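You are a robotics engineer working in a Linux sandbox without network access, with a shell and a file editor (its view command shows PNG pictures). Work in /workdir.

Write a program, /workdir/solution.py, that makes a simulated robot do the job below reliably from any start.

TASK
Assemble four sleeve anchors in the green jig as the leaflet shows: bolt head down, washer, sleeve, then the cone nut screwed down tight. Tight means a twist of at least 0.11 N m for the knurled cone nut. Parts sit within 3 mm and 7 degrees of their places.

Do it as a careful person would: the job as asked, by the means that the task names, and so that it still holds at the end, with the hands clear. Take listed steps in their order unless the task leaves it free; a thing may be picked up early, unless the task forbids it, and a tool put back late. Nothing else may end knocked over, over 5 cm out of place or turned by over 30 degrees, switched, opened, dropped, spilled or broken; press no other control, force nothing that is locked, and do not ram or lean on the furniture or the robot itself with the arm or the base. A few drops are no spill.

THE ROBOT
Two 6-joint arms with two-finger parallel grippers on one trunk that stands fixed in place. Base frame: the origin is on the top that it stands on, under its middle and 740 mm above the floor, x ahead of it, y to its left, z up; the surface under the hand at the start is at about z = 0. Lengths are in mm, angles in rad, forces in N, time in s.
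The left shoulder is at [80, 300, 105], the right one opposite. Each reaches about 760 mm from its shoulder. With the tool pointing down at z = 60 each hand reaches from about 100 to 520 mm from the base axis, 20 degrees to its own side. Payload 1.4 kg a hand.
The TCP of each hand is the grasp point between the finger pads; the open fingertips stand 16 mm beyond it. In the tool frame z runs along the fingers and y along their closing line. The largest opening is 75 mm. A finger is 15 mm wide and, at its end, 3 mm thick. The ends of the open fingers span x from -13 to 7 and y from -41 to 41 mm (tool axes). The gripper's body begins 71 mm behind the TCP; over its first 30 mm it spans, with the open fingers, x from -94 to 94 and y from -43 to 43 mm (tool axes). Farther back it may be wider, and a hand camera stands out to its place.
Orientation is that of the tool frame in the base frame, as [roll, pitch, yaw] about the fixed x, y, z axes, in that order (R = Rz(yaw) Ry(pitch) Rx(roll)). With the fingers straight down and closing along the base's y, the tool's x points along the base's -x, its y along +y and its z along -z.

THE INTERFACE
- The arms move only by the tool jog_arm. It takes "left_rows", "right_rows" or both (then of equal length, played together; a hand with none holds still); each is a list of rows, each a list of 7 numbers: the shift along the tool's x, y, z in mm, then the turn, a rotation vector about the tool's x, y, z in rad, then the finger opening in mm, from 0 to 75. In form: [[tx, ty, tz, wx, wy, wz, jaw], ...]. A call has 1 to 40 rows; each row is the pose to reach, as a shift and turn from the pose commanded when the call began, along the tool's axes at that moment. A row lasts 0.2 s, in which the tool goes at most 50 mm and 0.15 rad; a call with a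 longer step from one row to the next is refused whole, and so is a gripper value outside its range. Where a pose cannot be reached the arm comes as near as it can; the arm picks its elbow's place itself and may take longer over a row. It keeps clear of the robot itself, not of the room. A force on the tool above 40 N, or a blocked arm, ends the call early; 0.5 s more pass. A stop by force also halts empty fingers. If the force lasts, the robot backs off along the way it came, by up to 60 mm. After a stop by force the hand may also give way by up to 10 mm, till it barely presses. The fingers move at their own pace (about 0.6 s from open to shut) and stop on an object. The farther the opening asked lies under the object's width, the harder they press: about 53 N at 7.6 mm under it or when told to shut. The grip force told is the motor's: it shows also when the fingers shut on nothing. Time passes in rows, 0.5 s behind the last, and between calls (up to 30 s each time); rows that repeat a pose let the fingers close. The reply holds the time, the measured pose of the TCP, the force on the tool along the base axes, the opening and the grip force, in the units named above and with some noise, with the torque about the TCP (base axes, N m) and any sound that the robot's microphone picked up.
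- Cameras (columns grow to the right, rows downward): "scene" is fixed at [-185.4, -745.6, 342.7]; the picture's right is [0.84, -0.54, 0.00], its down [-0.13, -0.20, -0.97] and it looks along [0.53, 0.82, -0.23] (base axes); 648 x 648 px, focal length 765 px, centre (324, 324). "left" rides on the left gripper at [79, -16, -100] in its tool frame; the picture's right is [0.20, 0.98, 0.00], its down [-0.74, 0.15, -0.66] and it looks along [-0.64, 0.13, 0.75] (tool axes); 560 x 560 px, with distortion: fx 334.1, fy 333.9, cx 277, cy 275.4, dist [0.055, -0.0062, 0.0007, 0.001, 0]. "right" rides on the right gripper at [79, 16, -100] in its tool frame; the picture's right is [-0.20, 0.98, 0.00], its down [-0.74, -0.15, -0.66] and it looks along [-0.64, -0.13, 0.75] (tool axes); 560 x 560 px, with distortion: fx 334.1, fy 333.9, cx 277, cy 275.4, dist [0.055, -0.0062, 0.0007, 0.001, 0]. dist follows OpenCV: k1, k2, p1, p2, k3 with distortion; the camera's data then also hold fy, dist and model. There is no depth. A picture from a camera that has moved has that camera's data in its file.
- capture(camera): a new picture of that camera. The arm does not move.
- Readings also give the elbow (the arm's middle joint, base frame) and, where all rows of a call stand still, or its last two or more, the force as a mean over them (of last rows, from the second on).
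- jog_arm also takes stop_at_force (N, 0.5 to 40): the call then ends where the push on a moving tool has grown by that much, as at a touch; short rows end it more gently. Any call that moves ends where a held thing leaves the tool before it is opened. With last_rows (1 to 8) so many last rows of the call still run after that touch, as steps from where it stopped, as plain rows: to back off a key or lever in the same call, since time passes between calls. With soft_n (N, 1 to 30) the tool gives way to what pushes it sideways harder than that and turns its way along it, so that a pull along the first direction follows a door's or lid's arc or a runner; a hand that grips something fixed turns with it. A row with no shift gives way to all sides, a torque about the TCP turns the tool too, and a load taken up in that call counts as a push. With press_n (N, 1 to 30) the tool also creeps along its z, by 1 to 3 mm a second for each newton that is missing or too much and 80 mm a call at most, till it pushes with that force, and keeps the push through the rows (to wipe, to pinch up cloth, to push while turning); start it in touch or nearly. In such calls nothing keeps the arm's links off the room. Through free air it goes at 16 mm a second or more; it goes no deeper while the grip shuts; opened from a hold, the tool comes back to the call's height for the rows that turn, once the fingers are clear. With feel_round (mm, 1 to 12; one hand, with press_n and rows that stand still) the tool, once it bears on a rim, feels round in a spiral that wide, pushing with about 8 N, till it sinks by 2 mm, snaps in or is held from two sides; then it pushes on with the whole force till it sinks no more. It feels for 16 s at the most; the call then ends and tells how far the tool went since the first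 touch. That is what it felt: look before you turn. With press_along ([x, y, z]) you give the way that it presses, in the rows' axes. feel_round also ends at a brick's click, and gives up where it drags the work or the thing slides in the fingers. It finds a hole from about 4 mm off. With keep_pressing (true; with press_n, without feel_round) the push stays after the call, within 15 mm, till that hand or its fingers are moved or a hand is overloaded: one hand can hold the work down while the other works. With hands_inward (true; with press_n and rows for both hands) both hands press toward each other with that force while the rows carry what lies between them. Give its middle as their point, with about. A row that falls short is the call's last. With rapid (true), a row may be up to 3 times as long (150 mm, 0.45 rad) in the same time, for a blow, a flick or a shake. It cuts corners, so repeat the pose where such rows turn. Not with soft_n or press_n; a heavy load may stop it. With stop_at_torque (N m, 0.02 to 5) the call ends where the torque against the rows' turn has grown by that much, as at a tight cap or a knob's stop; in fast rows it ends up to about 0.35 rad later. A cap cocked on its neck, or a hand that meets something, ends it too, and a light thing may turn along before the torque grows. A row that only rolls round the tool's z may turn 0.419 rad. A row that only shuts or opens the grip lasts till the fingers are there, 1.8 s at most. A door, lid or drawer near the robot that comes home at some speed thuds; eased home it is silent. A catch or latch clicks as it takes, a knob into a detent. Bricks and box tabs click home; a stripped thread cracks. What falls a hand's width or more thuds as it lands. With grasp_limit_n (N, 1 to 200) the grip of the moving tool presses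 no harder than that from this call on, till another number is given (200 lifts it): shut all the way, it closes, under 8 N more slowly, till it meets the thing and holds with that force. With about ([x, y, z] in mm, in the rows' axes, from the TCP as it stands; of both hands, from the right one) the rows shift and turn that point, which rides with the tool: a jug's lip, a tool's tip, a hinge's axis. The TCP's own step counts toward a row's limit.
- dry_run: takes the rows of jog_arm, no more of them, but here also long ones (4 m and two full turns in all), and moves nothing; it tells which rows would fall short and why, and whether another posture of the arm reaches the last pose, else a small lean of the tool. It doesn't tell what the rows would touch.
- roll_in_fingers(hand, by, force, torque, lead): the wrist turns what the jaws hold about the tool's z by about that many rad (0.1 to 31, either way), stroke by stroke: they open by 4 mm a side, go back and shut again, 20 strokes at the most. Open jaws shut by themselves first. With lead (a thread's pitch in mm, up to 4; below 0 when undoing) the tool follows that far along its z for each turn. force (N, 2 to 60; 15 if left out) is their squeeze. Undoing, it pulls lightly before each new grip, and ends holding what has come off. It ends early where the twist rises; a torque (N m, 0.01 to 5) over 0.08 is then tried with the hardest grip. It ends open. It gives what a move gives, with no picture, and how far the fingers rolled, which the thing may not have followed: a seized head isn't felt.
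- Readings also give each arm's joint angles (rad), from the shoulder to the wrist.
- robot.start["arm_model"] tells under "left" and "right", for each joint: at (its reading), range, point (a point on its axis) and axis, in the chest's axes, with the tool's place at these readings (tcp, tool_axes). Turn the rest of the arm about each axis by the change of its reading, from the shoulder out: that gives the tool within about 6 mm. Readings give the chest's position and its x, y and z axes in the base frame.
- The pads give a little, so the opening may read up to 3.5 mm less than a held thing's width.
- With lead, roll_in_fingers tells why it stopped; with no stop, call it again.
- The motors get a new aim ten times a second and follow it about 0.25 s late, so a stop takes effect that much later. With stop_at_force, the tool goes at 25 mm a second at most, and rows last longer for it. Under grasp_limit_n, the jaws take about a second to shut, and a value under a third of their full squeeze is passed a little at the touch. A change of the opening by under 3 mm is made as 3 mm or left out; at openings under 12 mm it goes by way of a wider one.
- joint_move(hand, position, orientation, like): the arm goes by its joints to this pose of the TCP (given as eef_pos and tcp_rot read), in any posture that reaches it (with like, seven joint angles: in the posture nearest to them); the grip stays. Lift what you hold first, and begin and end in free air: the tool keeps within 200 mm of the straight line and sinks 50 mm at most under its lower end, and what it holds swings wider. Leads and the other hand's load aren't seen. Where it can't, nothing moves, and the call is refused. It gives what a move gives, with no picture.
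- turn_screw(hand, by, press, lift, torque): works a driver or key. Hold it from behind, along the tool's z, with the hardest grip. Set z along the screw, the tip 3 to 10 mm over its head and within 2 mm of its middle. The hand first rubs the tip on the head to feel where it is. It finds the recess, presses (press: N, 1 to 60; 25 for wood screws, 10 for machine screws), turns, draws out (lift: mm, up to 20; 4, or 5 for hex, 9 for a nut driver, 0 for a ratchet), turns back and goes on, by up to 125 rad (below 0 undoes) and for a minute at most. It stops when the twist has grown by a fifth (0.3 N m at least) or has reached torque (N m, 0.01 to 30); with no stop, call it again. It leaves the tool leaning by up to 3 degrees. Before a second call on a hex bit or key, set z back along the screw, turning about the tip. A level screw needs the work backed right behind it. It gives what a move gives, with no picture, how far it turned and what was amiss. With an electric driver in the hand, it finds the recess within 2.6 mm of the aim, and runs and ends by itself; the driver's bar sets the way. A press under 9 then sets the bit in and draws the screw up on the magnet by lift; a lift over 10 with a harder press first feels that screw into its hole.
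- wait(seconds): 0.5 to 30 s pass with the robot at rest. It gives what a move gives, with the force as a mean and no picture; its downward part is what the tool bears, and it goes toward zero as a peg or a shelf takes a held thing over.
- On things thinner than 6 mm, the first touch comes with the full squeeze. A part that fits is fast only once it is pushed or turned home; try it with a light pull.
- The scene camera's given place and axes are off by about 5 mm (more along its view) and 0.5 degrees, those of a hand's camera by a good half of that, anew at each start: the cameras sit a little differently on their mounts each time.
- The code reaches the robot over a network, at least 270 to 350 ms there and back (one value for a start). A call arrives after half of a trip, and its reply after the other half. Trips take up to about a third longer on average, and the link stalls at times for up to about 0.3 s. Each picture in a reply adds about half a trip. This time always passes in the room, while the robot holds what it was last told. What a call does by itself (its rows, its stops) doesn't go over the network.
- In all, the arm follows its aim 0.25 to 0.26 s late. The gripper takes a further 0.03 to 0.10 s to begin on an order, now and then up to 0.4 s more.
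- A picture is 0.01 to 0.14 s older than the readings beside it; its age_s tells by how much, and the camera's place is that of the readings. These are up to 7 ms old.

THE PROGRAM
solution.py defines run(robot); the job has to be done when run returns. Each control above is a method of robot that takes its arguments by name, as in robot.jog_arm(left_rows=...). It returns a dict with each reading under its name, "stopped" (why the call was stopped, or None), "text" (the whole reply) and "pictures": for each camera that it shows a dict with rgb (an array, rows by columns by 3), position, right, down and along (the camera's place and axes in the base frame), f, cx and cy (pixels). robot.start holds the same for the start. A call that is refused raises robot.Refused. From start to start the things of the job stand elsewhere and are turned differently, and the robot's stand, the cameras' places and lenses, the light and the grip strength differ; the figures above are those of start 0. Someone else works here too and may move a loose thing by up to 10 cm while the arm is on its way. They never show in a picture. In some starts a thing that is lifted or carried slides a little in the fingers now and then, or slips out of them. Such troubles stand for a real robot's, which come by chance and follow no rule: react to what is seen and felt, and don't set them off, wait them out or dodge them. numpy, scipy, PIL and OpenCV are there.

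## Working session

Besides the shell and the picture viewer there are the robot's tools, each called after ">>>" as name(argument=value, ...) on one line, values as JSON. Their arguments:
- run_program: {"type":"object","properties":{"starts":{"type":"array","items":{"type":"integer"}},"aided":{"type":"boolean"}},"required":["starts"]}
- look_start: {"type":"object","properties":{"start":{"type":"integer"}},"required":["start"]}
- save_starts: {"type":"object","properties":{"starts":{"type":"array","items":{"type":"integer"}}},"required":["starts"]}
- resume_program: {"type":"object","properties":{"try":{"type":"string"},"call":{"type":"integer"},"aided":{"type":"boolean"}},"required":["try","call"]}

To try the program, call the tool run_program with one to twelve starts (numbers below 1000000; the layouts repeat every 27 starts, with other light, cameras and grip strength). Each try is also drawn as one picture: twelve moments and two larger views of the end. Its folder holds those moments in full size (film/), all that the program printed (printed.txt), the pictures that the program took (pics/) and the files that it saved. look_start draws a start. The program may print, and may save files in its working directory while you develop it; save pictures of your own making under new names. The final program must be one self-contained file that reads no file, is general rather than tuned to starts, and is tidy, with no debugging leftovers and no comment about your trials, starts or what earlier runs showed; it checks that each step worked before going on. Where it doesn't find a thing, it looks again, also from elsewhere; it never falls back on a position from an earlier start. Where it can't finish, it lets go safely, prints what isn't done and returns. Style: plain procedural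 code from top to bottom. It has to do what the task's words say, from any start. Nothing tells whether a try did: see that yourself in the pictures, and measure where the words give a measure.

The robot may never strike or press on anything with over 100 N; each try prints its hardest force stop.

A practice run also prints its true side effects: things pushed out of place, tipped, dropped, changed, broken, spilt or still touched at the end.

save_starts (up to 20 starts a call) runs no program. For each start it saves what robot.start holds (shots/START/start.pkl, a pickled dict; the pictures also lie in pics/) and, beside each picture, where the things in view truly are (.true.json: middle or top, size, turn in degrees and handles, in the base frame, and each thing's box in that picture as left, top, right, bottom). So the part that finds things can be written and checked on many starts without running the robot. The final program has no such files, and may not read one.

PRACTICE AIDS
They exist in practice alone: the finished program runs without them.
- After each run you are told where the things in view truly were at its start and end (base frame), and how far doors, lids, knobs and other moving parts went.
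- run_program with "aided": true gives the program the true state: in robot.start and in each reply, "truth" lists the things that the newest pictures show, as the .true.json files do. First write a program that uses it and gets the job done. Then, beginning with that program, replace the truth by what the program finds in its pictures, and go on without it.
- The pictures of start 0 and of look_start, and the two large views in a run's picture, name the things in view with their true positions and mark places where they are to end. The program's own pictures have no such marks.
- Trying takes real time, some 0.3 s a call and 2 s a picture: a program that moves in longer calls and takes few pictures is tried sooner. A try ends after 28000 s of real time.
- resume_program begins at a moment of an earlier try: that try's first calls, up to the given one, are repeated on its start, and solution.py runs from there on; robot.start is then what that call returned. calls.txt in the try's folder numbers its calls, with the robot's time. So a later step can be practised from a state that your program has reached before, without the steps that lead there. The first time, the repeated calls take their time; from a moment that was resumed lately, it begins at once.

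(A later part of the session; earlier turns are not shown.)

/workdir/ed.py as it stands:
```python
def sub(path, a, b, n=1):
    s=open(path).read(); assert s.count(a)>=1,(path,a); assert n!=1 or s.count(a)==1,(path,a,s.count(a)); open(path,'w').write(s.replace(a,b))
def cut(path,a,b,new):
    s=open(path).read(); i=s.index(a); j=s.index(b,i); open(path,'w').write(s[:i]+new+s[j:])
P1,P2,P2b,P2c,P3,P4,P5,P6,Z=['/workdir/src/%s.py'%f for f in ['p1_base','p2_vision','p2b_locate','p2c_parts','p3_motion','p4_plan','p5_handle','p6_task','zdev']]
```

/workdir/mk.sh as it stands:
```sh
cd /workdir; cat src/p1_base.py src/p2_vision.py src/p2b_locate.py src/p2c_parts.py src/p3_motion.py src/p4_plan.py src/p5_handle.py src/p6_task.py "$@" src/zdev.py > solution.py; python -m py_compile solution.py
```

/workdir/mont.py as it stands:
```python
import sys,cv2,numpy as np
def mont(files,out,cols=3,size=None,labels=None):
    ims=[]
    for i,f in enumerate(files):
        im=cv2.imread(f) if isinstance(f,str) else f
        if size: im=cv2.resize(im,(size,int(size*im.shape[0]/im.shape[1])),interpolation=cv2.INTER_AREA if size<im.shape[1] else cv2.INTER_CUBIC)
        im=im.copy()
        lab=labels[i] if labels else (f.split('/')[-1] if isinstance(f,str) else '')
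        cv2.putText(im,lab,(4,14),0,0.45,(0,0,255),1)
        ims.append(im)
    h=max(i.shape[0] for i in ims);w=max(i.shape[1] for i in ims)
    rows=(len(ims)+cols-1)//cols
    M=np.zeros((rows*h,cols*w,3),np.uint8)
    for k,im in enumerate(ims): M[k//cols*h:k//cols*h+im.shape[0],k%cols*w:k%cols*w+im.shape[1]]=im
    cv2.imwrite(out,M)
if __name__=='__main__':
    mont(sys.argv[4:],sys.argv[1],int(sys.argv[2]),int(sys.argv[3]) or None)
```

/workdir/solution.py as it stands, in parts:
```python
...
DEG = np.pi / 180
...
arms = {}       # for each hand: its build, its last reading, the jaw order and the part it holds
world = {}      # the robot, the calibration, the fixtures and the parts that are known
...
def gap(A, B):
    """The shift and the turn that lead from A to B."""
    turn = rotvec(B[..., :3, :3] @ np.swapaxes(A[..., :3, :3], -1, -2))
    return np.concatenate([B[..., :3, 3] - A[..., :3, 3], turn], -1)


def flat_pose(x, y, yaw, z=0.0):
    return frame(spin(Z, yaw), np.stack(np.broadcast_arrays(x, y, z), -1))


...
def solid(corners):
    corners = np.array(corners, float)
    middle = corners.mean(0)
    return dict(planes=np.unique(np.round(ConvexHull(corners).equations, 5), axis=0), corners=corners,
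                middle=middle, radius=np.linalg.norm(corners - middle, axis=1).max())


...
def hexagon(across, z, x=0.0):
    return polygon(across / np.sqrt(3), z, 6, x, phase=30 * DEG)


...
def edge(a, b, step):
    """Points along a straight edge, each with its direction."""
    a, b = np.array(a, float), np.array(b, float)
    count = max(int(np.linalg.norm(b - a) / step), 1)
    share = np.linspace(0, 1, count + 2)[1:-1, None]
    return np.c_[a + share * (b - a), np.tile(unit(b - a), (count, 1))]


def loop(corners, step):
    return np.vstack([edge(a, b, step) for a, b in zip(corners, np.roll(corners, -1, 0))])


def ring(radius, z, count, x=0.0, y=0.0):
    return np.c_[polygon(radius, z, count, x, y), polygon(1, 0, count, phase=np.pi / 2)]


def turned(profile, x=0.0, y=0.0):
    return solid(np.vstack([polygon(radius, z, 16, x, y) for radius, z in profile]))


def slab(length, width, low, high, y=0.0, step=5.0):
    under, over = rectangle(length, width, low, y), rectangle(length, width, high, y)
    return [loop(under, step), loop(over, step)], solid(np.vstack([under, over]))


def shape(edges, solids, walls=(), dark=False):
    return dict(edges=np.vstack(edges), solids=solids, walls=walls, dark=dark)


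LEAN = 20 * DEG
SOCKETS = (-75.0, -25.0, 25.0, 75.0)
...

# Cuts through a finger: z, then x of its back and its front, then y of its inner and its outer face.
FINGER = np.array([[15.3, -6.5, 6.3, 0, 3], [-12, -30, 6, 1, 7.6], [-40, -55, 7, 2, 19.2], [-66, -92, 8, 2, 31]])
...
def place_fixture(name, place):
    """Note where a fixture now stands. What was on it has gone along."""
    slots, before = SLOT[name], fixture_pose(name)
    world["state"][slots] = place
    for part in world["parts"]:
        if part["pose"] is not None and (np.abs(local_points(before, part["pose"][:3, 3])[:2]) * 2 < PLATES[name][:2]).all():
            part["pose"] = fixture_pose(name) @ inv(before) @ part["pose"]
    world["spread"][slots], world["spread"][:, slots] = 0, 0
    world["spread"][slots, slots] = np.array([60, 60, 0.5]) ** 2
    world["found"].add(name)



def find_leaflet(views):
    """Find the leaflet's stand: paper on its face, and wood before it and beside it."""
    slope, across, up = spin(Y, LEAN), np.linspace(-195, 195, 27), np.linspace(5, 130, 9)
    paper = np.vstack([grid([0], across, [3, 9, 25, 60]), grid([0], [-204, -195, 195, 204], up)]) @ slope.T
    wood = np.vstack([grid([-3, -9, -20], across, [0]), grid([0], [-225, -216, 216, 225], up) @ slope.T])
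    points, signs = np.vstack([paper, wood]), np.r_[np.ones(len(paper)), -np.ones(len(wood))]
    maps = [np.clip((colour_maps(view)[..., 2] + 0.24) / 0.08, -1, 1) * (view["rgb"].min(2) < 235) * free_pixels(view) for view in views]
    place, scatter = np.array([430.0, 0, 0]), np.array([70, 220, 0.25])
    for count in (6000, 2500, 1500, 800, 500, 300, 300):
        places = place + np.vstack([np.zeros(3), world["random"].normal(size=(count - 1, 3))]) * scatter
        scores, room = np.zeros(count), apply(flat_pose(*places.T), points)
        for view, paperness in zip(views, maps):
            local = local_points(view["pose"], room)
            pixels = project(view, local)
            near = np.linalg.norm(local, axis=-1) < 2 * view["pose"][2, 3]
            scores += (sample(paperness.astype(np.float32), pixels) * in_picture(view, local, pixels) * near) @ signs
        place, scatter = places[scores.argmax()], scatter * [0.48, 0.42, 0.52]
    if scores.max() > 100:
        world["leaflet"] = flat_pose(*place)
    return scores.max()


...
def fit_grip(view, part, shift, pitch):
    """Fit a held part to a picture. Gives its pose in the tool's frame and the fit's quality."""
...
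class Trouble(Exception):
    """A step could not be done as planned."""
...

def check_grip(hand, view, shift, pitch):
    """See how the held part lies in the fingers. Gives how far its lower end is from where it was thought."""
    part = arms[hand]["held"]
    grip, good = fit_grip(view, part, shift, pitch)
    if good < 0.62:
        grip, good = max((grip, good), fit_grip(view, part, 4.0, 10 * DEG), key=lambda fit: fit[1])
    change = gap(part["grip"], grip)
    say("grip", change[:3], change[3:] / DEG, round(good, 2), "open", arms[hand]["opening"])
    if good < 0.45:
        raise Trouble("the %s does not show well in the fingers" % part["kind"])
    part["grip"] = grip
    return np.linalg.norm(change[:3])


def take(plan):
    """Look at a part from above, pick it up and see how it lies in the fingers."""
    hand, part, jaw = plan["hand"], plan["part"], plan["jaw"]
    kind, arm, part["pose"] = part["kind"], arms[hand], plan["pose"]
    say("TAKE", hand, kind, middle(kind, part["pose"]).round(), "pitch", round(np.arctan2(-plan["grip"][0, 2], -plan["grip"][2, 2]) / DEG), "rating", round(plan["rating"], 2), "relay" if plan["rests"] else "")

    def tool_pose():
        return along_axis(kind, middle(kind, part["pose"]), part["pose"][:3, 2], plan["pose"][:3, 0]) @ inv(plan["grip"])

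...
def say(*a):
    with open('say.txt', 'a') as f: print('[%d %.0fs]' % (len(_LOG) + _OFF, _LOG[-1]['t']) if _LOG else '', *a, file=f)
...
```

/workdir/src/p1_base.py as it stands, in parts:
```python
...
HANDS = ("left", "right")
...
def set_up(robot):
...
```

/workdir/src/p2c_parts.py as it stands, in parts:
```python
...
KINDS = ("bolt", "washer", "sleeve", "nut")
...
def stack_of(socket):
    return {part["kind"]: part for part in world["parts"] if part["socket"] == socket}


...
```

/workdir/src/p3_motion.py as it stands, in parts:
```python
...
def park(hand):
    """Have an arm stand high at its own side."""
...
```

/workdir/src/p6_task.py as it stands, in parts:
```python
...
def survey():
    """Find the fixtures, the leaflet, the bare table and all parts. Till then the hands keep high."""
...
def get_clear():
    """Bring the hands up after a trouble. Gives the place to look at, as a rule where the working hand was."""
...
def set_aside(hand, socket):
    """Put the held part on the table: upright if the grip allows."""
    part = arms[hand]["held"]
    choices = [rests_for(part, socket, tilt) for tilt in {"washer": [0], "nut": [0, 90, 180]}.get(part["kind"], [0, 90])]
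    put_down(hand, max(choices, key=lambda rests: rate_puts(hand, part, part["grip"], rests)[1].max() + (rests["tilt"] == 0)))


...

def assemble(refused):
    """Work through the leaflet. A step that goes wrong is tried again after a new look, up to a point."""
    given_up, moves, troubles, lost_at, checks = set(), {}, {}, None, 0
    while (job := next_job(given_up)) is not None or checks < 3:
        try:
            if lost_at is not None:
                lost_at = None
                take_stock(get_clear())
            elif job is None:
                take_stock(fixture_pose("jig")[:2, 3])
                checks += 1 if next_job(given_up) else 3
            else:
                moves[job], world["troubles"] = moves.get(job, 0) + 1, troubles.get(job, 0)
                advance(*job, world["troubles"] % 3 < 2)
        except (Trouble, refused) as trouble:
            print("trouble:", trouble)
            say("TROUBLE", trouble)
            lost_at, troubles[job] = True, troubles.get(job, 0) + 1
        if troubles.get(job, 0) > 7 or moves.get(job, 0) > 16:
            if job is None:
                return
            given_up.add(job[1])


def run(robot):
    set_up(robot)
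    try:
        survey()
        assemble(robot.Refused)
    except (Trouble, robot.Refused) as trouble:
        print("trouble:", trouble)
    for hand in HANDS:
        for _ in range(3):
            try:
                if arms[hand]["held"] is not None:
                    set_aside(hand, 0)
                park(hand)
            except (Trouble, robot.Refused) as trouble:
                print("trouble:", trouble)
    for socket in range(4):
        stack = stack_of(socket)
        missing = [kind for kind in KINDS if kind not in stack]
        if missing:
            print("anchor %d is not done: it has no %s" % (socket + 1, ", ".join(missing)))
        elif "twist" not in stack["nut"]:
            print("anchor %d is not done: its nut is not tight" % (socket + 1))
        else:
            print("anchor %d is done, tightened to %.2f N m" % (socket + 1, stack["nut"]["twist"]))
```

```bash
cd /workdir && cp -r src old/src_018b && cat ed.py && grep -n "DIM\|make_shapes" *.py | head; cat > e_tidy.py <<'EOF'
from ed import *
cut(P2, 'LEAN = 20 * DEG', '# Cuts through a finger', '''LEAN = 20 * DEG                         # of the leaflet's stand
SOCKETS = (-75.0, -25.0, 25.0, 75.0)    # along the jig
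PEGS = (-85.5, -28.5, 28.5, 85.5)       # along the rack (for bolts and washers) and the board (for sleeves and nuts)


def jig_shape():
    """A plate with four hexagonal sockets that narrow toward their floors."""
    edges, plate = slab(209.05, 68.9, 2.95, 19.75)
    solids = [plate]
    for x in SOCKETS:
        loops = [hexagon(32.2, 28, x), hexagon(32.2, 20.55, x), hexagon(22.45, 28, x), hexagon(19.7, 20.55, x)]
        edges += [loop(corners, 3.2) for corners in loops]
        solids += [solid(np.vstack([corners[[k - 1, k]] for corners in loops])) for k in range(6)]
    return shape(edges, solids, dark=True)


def rack_shape():
    """A plate with a bar that has four holes."""
    edges, plate = slab(230, 120, 2.6, 11.7)
    more, bar = slab(220.4, 39.9, 12, 28, 32)
    return shape(edges + more + [ring(12, 28, 20, x, 32) for x in PEGS], [plate, bar], dark=True)


def board_shape():
    """A plate with a row of tall pegs and a row of short ones."""
    edges, plate = slab(229.3, 118.7, 1.7, 12)
    pegs = [(x, y, top) for x in PEGS for y, top in ((31.8, 30.5), (-31.8, 17.7))]
    return shape(edges + [ring(3.9, top, 10, x, y) for x, y, top in pegs],
                 [plate] + [turned([(4.9, 12), (4.9, top - 1), (3.9, top)], x, y) for x, y, top in pegs],
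                 [(x, y, 4.9, 13, 4.9, top - 1, 3) for x, y, top in pegs], dark=True)


def bolt_shape():
    under, over = hexagon(19, 0), hexagon(19, 8)
    edges = [loop(under, 2.1), loop(over, 2.1), ring(4.6, 80.4, 20)] + [edge(a, b, 2.5) for a, b in zip(under, over)]
    solids = [solid(np.vstack([under, over])), turned([(6, 8), (6, 79), (4.6, 80.4)])]
    return shape(edges, solids, [(0, 0, 6, 12, 6, 77, 22)])


def washer_shape():
    edges = [ring(14.82, 0.4, 36), ring(14.82, 4, 36), ring(6.53, 4, 18), ring(6.53, 0, 18)]
    return shape(edges, [turned([(14.82, 0), (14.82, 4)])])


def sleeve_shape():
    edges = [ring(radius, z, 24) for radius in (8.8, 6.53) for z in (0, 57.9)]
    return shape(edges, [turned([(8.65, 0), (8.65, 57.9)])], [(0, 0, 8.85, 2, 8.85, 56, 20)])


def nut_shape():
    edges = [ring(7.43, 0, 24), ring(6.5, 0, 18), ring(9.17, 20.1, 26), ring(6.13, 20.1, 20)]
    walls = [(0, 0, 7.43, 0, 9.17, 8, 6), (0, 0, 9.17, 8, 9.17, 20.1, 8)]
    return shape(edges, [turned([(7.43, 0), (9.17, 8), (9.17, 20.1)])], walls)


SHAPES = dict(jig=jig_shape(), rack=rack_shape(), board=board_shape(),
              bolt=bolt_shape(), washer=washer_shape(), sleeve=sleeve_shape(), nut=nut_shape())

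''')
sub(P2, '''def shape(edges, solids, walls=(), dark=False):
''', '''def shape(edges, solids, walls=(), dark=False):
    """Each wall is x, y, radius and z below, radius and z above, and the number of points on its outline."""
''')
sub(P2b, '''        world["leaflet"] = flat_pose(*place)
    return scores.max()''', '''        world["leaflet"] = flat_pose(*place)''')
sub(P2b, '''    world["found"].add(name)



''', '''    world["found"].add(name)


''')
cut(P5, 'def check_grip', 'def take(plan)', '''def check_grip(hand, view, shift, pitch):
    """See how the held part lies in the fingers. It may have slid, and a bolt may have turned."""
    part = arms[hand]["held"]
    grip, good = fit_grip(view, part, shift, pitch)
    if good < 0.62:
        grip, good = max((grip, good), fit_grip(view, part, 4.0, 10 * DEG), key=lambda fit: fit[1])
    say("grip", gap(part["grip"], grip)[:3], gap(part["grip"], grip)[3:] / DEG, round(good, 2), "open", arms[hand]["opening"])
    if good > 0.45:
        part["grip"] = grip
    for turn in (20 * DEG, -20 * DEG) if part["kind"] == "bolt" else ():
        other, better = fit_grip(view, part, shift, pitch, turn)
        if better > good + 0.04:
            say("head turned", round(good, 2), round(better, 2))
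            grip, good = other, better
    if good < 0.45:
        raise Trouble("the %s does not show well in the fingers" % part["kind"])
    part["grip"] = grip


''')
EOF
python e_tidy.py; cp solution.py old/solution_018.py; bash mk.sh; cat > t49.py <<'EOF'
import importlib.util, numpy as np
def ld(p):
    s = importlib.util.spec_from_file_location('m'+p[-6:-3], p); m = importlib.util.module_from_spec(s); s.loader.exec_module(m); return m
a, b = ld('old/solution_018.py'), ld('solution.py')
for k in a.SHAPES:
    A, B = a.SHAPES[k], b.SHAPES[k]
    print(k, np.abs(A['edges']-B['edges']).max(), max(np.abs(x['corners']-y['corners']).max() for x, y in zip(A['solids'], B['solids'])), np.abs(np.array(A['walls'])-np.array(B['walls'])).max() if len(A['walls']) else 0, A['dark']==B['dark'])
EOF
python t49.py; awk 'length>130' solution.py | grep -v "say(" | wc -l;  awk 'length>120' solution.py | grep -v "say(" | wc -l
```

```text
def sub(path, a, b, n=1):
    s=open(path).read(); assert s.count(a)>=1,(path,a); assert n!=1 or s.count(a)==1,(path,a,s.count(a)); open(path,'w').write(s.replace(a,b))
def cut(path,a,b,new):
    s=open(path).read(); i=s.index(a); j=s.index(b,i); open(path,'w').write(s[:i]+new+s[j:])
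P1,P2,P2b,P2c,P3,P4,P5,P6,Z=['/workdir/src/%s.py'%f for f in ['p1_base','p2_vision','p2b_locate','p2c_parts','p3_motion','p4_plan','p5_handle','p6_task','zdev']]
solution.py:286:DIM = dict(jl=209.05, jw=68.9, j0=2.95, j1=19.75, floor=20.55, rim=28.0,
solution.py:294:def make_shapes(d):
solution.py:329:SHAPES = make_shapes(DIM)
t11.py:26:D=dict(DIM);keys=[k for k in D if k not in('af','head','b0','sl0','nz0')];nd=len(keys)
t11.py:30:    SH=make_shapes(D);SHAPES.update(SH);SP={k:make_shapes({**D,k:D[k]+1e-4}) for k in keys}
t11.py:55:    x=np.r_[[D[k]-DIM[k] for k in keys],cam.ravel(),op.ravel()]
jig 0.0 0.0 0 True
rack 0.0 0.0 0 True
board 0.0 0.0 0.0 True
bolt 0.0 0.0 0.0 True
washer 0.0 0.0 0 True
sleeve 0.0 0.0 0.0 True
nut 0.0 0.0 0.0 True
23
75
```

```bash
cd /workdir && cat > e2.py <<'EOF'
from ed import *
sub(P6, 'def assemble(refused):', 'def assemble(mishaps):')
sub(P6, '''        except (Trouble, refused) as trouble:
            print("trouble:", trouble)
            say("TROUBLE", trouble)
''', '''        except mishaps as trouble:
            print("trouble:", trouble)
            say("TROUBLE", trouble, "" if isinstance(trouble, Trouble) else "CRASH " + traceback.format_exc())
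''')
s = open(P6).read(); i = s.index('def run(robot):')
open(P6, 'w').write(s[:i] + '''def withdraw(mishaps):
    """Set down what is still held, and take both hands out of the way."""
    for hand, _ in product(HANDS, range(3)):
        try:
            if arms[hand]["held"] is not None:
                get_clear()
            if arms[hand]["held"] is not None:
                set_aside(hand, 0)
            park(hand)
        except mishaps as trouble:
            print("trouble:", trouble)


def report():
    for socket in range(4):
        stack = stack_of(socket)
        missing = [kind for kind in KINDS if kind not in stack]
        if missing:
            print("anchor %d is not done: it has no %s" % (socket + 1, ", ".join(missing)))
        elif "twist" not in stack["nut"]:
            print("anchor %d is not done: its nut is not tight" % (socket + 1))
        else:
            print("anchor %d is done, tightened to %.2f N m" % (socket + 1, stack["nut"]["twist"]))


def run(robot):
    mishaps = (Trouble, robot.Refused, ValueError)      # a fit that degenerates raises ValueError
    set_up(robot)
    try:
        survey()
        assemble(mishaps)
    except mishaps as trouble:
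        print("trouble:", trouble)
    withdraw(mishaps)
    report()
''')
EOF
python e2.py; bash mk.sh; cat dev.py | head -80; ls runs | tail -30; grep -n "TROUBLE\|INJECT\|stray\|doubt\|stock" runs/018_start17/say.txt | head -80
```

```text
import pickle,types,sys,time,glob,copy,os,json
for _f in ['p1_base','p2_vision','p2b_locate','p2c_parts','p3_motion','p4_plan','p5_handle','p6_task']:
    try: _s=open(f'/workdir/src/{_f}.py').read()
    except FileNotFoundError: continue
    exec(compile(_s,f'/workdir/src/{_f}.py','exec'))
from mont import mont
np.set_printoptions(precision=2,suppress=True,linewidth=190)
def say(*a): pass
def rgb_of(run,i,cam): return cv2.imread(f'/workdir/runs/{run}/pics/{i:03d}_{cam}.png')[...,::-1].copy()
def load(run):
    """start (with rgb), log, captures, final world"""
    st,L,W=pickle.load(open(f'/workdir/runs/{run}/log.pkl','rb'))[:3];out=[]
    for c in st['pictures']:
        if os.path.exists(f'/workdir/runs/{run}/pics/000_{c}.png'): st['pictures'][c]['rgb']=rgb_of(run,0,c)
    prev=st;names=sorted(int(os.path.basename(f)[:3]) if os.path.basename(f)[3]=='_' else int(os.path.basename(f)[:4]) for f in glob.glob(f'/workdir/runs/{run}/pics/*.png'));names=[n for n in names if n>0]
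    for i,e in enumerate(L):
        if e['name']=='capture':
            c=e['args']['camera'];out.append(dict(e['reply']['pictures'][c],hand=c,read=prev,truth=e['reply'].get('truth'),i=names[len(out)],call=i+1,snap=e['snap'],run=run))
        elif 'left_eef_pos' in e['reply']: prev=e['reply']
    return st,L,out,W
def pic(c): return dict(c,rgb=rgb_of(c['run'],c['i'],c['hand']))
def restore(c):
    w,a=copy.deepcopy(c['snap']);world.clear();world.update(w);arms.clear();arms.update(a);upgrade();return make_view(c['hand'],pic(c))
def truths(st,caps):
    T={}
    for tr in [st.get('truth')]+[c['truth'] for c in caps]:
        for t in tr or []: T.setdefault(t['name'],{})[tuple(t['centre'])]=t
    return T
def drawv(view,sets,zoom=2,box=None):
    im=cv2.resize(view['rgb'][...,::-1],None,fx=zoom,fy=zoom,interpolation=cv2.INTER_CUBIC)
    for uv,col in sets:
        for u in uv: cv2.circle(im,tuple(int(round(((x+.5)*zoom-.5)*8)) for x in u),6,col,-1,cv2.LINE_AA,3)
    if box is not None: im=im[max(box[1],0)*zoom:box[3]*zoom,max(box[0],0)*zoom:box[2]*zoom]
    return im
def overlay(view,zoom=2,box=(0,0,560,300)):
    sets=[];cam=view['pose']
    for n in world['found']: sets.append((visible_edges(view,SHAPES[n],inv(cam)@fixture_pose(n),screens_for(view,cam,n))[1],(0,0,255) if n in view.get('fixtures',[]) else (255,0,255)))
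    for p in world['parts']:
        if p['pose'] is not None: sets.append((visible_edges(view,SHAPES[p['kind']],inv(cam)@p['pose'],screens_for(view,cam,p))[1],(255,0,0)))
    h=view['held']
    if h is not None: sets.append((visible_edges(view,SHAPES[h['kind']],inv(view['mount'])@h['grip'],screens_for(view,None,h))[1],(0,255,0)))
    return drawv(view,sets,zoom,box)
def tile(ims,cols,out):
    h=max(i.shape[0] for i in ims);w=max(i.shape[1] for i in ims);M=np.zeros((h*((len(ims)+cols-1)//cols),w*cols,3),np.uint8)
    for k,i in enumerate(ims): M[k//cols*h:k//cols*h+i.shape[0],k%cols*w:k%cols*w+i.shape[1]]=i
    cv2.imwrite(out,M)
def label(im,s): cv2.putText(im,str(s),(4,16),0,.55,(0,0,255),1,cv2.LINE_AA);return im
def cached(run):
    st,L,caps,W=load(run);w,a,out=pickle.load(open(f'/workdir/v/cache_{run}.pkl','rb'));world.clear();world.update(w);arms.clear();arms.update(a);V=[]
    for c,o in zip(caps,out):
        note_reading(c['read']);v=make_view(c['hand'],pic(c));v.update(o,i=c['i']);V.append(v)
    return V,truths(st,caps)

def upgrade():
    world.setdefault('troubles',0);world.setdefault('mistaken',[]);world.setdefault('focus',None)
    for p in world['parts']: p.setdefault('rested',[])
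    for a in arms.values(): a.setdefault('shunned',[])
011_start4
011_start5
012_start4
013_start4
014_start0
014_start1
014_start4
014_start6
015_start4
016_start1
016_start4
017_start11
017_start15
017_start19
017_start2
017_start3
017_start5
017_start7
017_start8
017_start9
018_start10
018_start12
018_start13
018_start14
018_start16
018_start17
018_start18
018_start20
018_start21
018_start23
13:[28 77s] stray sleeve 0.75 2.8 1.0 [ 269. -251.   29.]
14:[28 77s] stray sleeve 0.71 4.1 1.0 [268. -82.  41.]
15:[28 77s] stray sleeve 0.68 3.7 1.0 [311. -55.  41.]
16:[28 77s] stray nut 0.84 2.7 -0.0 [177. -91.   9.]
17:[28 77s] stray nut 0.67 4.1 1.0 [ 333. -203.   10.]
18:[28 77s] stray nut 0.68 4.2 1.0 [ 337. -156.   10.]
19:[28 77s] stray nut 0.86 4.0 1.0 [ 247. -146.   22.]
20:[32 117s] doubt sleeve 0.73 3.6 1.0 [ 331. -101.   28.]
28:[39 134s] INJECT bolt 2 14
29:[40 141s] TROUBLE the bolt has left the fingers
30:[45 147s] stock nut None [177. -91.   9.] 0.0 0.0
31:[45 147s] stock nut None [ 334. -203.   10.] 0.0 0.0
32:[45 147s] stock nut None [ 337. -155.   10.] 0.0 0.0
33:[45 147s] stock nut None [ 247. -146.   22.] 0.0 0.0
34:[45 147s] stock sleeve None [ 269. -251.   29.] 0.0 0.0
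35:[45 147s] stock sleeve None [268. -81.  41.] 0.0 0.0
36:[45 147s] stock sleeve None [311. -55.  41.] 0.0 0.0
37:[45 147s] stock sleeve None [ 331. -100.   28.] 0.0 0.0
38:[45 147s] stock washer None [201. 357.  23.] 0.0 0.0
39:[45 147s] stock washer None [202. 414.  23.] 0.0 0.0
40:[45 147s] stock washer None [198. 300.  23.] 0.76 1.84
41:[45 147s] stock washer None [204. 471.  23.] 0.0 0.0
42:[45 147s] stock bolt None [268. 469.  52.] 0.0 0.0
43:[45 147s] stock bolt None [264. 355.  53.] 0.0 0.0
44:[45 147s] stock bolt None [266. 412.  52.] 0.0 0.0
61:[51 171s] doubt bolt 0.33 2.7 -0.87 [178. 173.  62.]
70:[55 199s] doubt bolt 0.78 3.3 -0.01 [273. 326.  34.]
73:[57 204s] TROUBLE the bolt is not where it was
74:[63 216s] stock nut None [177. -91.   9.] 0.0 0.0
75:[63 216s] stock nut None [ 333. -203.   10.] 0.0 0.0
76:[63 216s] stock nut None [ 336. -155.   10.] 0.0 0.0
77:[63 216s] stock nut None [ 246. -146.   22.] 0.0 0.0
78:[63 216s] stock sleeve None [ 268. -251.   29.] 0.0 0.0
79:[63 216s] stock sleeve None [268. -81.  41.] 0.0 0.0
80:[63 216s] stock sleeve None [311. -55.  41.] 0.0 0.0
81:[63 216s] stock sleeve None [ 331. -101.   28.] 0.0 0.0
82:[63 216s] stock washer None [200. 356.  23.] 0.9 1.15
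83:[63 216s] stock washer None [202. 413.  23.] 0.76 1.06
84:[63 216s] stock washer None [198. 299.  23.] 0.77 0.91
85:[63 216s] stock washer None [204. 470.  23.] 0.65 0.91
86:[63 216s] stock bolt None [268. 468.  52.] 0.22 1.24
87:[63 216s] stock bolt None [265. 410.  52.] 0.26 1.24
88:[63 216s] stock bolt None [273. 326.  33.] 0.84 1.81
97:[67 239s] doubt bolt 0.69 3.1 0.62 [266. 432.  44.]
106:[71 270s] doubt bolt 0.82 2.9 0.69 [264. 377.  47.]
147:[83 345s] doubt bolt 0.47 4.1 -0.17 [273. 502.  36.]
156:[87 373s] doubt bolt 0.66 2.3 0.62 [269. 489.  42.]
165:[91 409s] doubt bolt 0.49 3.3 -0.05 [267. 429.  36.]
190:[99 478s] doubt bolt 0.43 3.4 -0.05 [267. 448.  36.]
```

```bash
cd /workdir && bash mk.sh src/drops.py && tail -50 solution.py | head -8
```

```text
        print("trouble:", trouble)
    withdraw(mishaps)
    report()
_DROPS = dict(bolt=0.07, washer=0.07, sleeve=0.06, nut=0.07)


# ---- development logging (not part of the final program)
import pickle, copy, time, traceback
```

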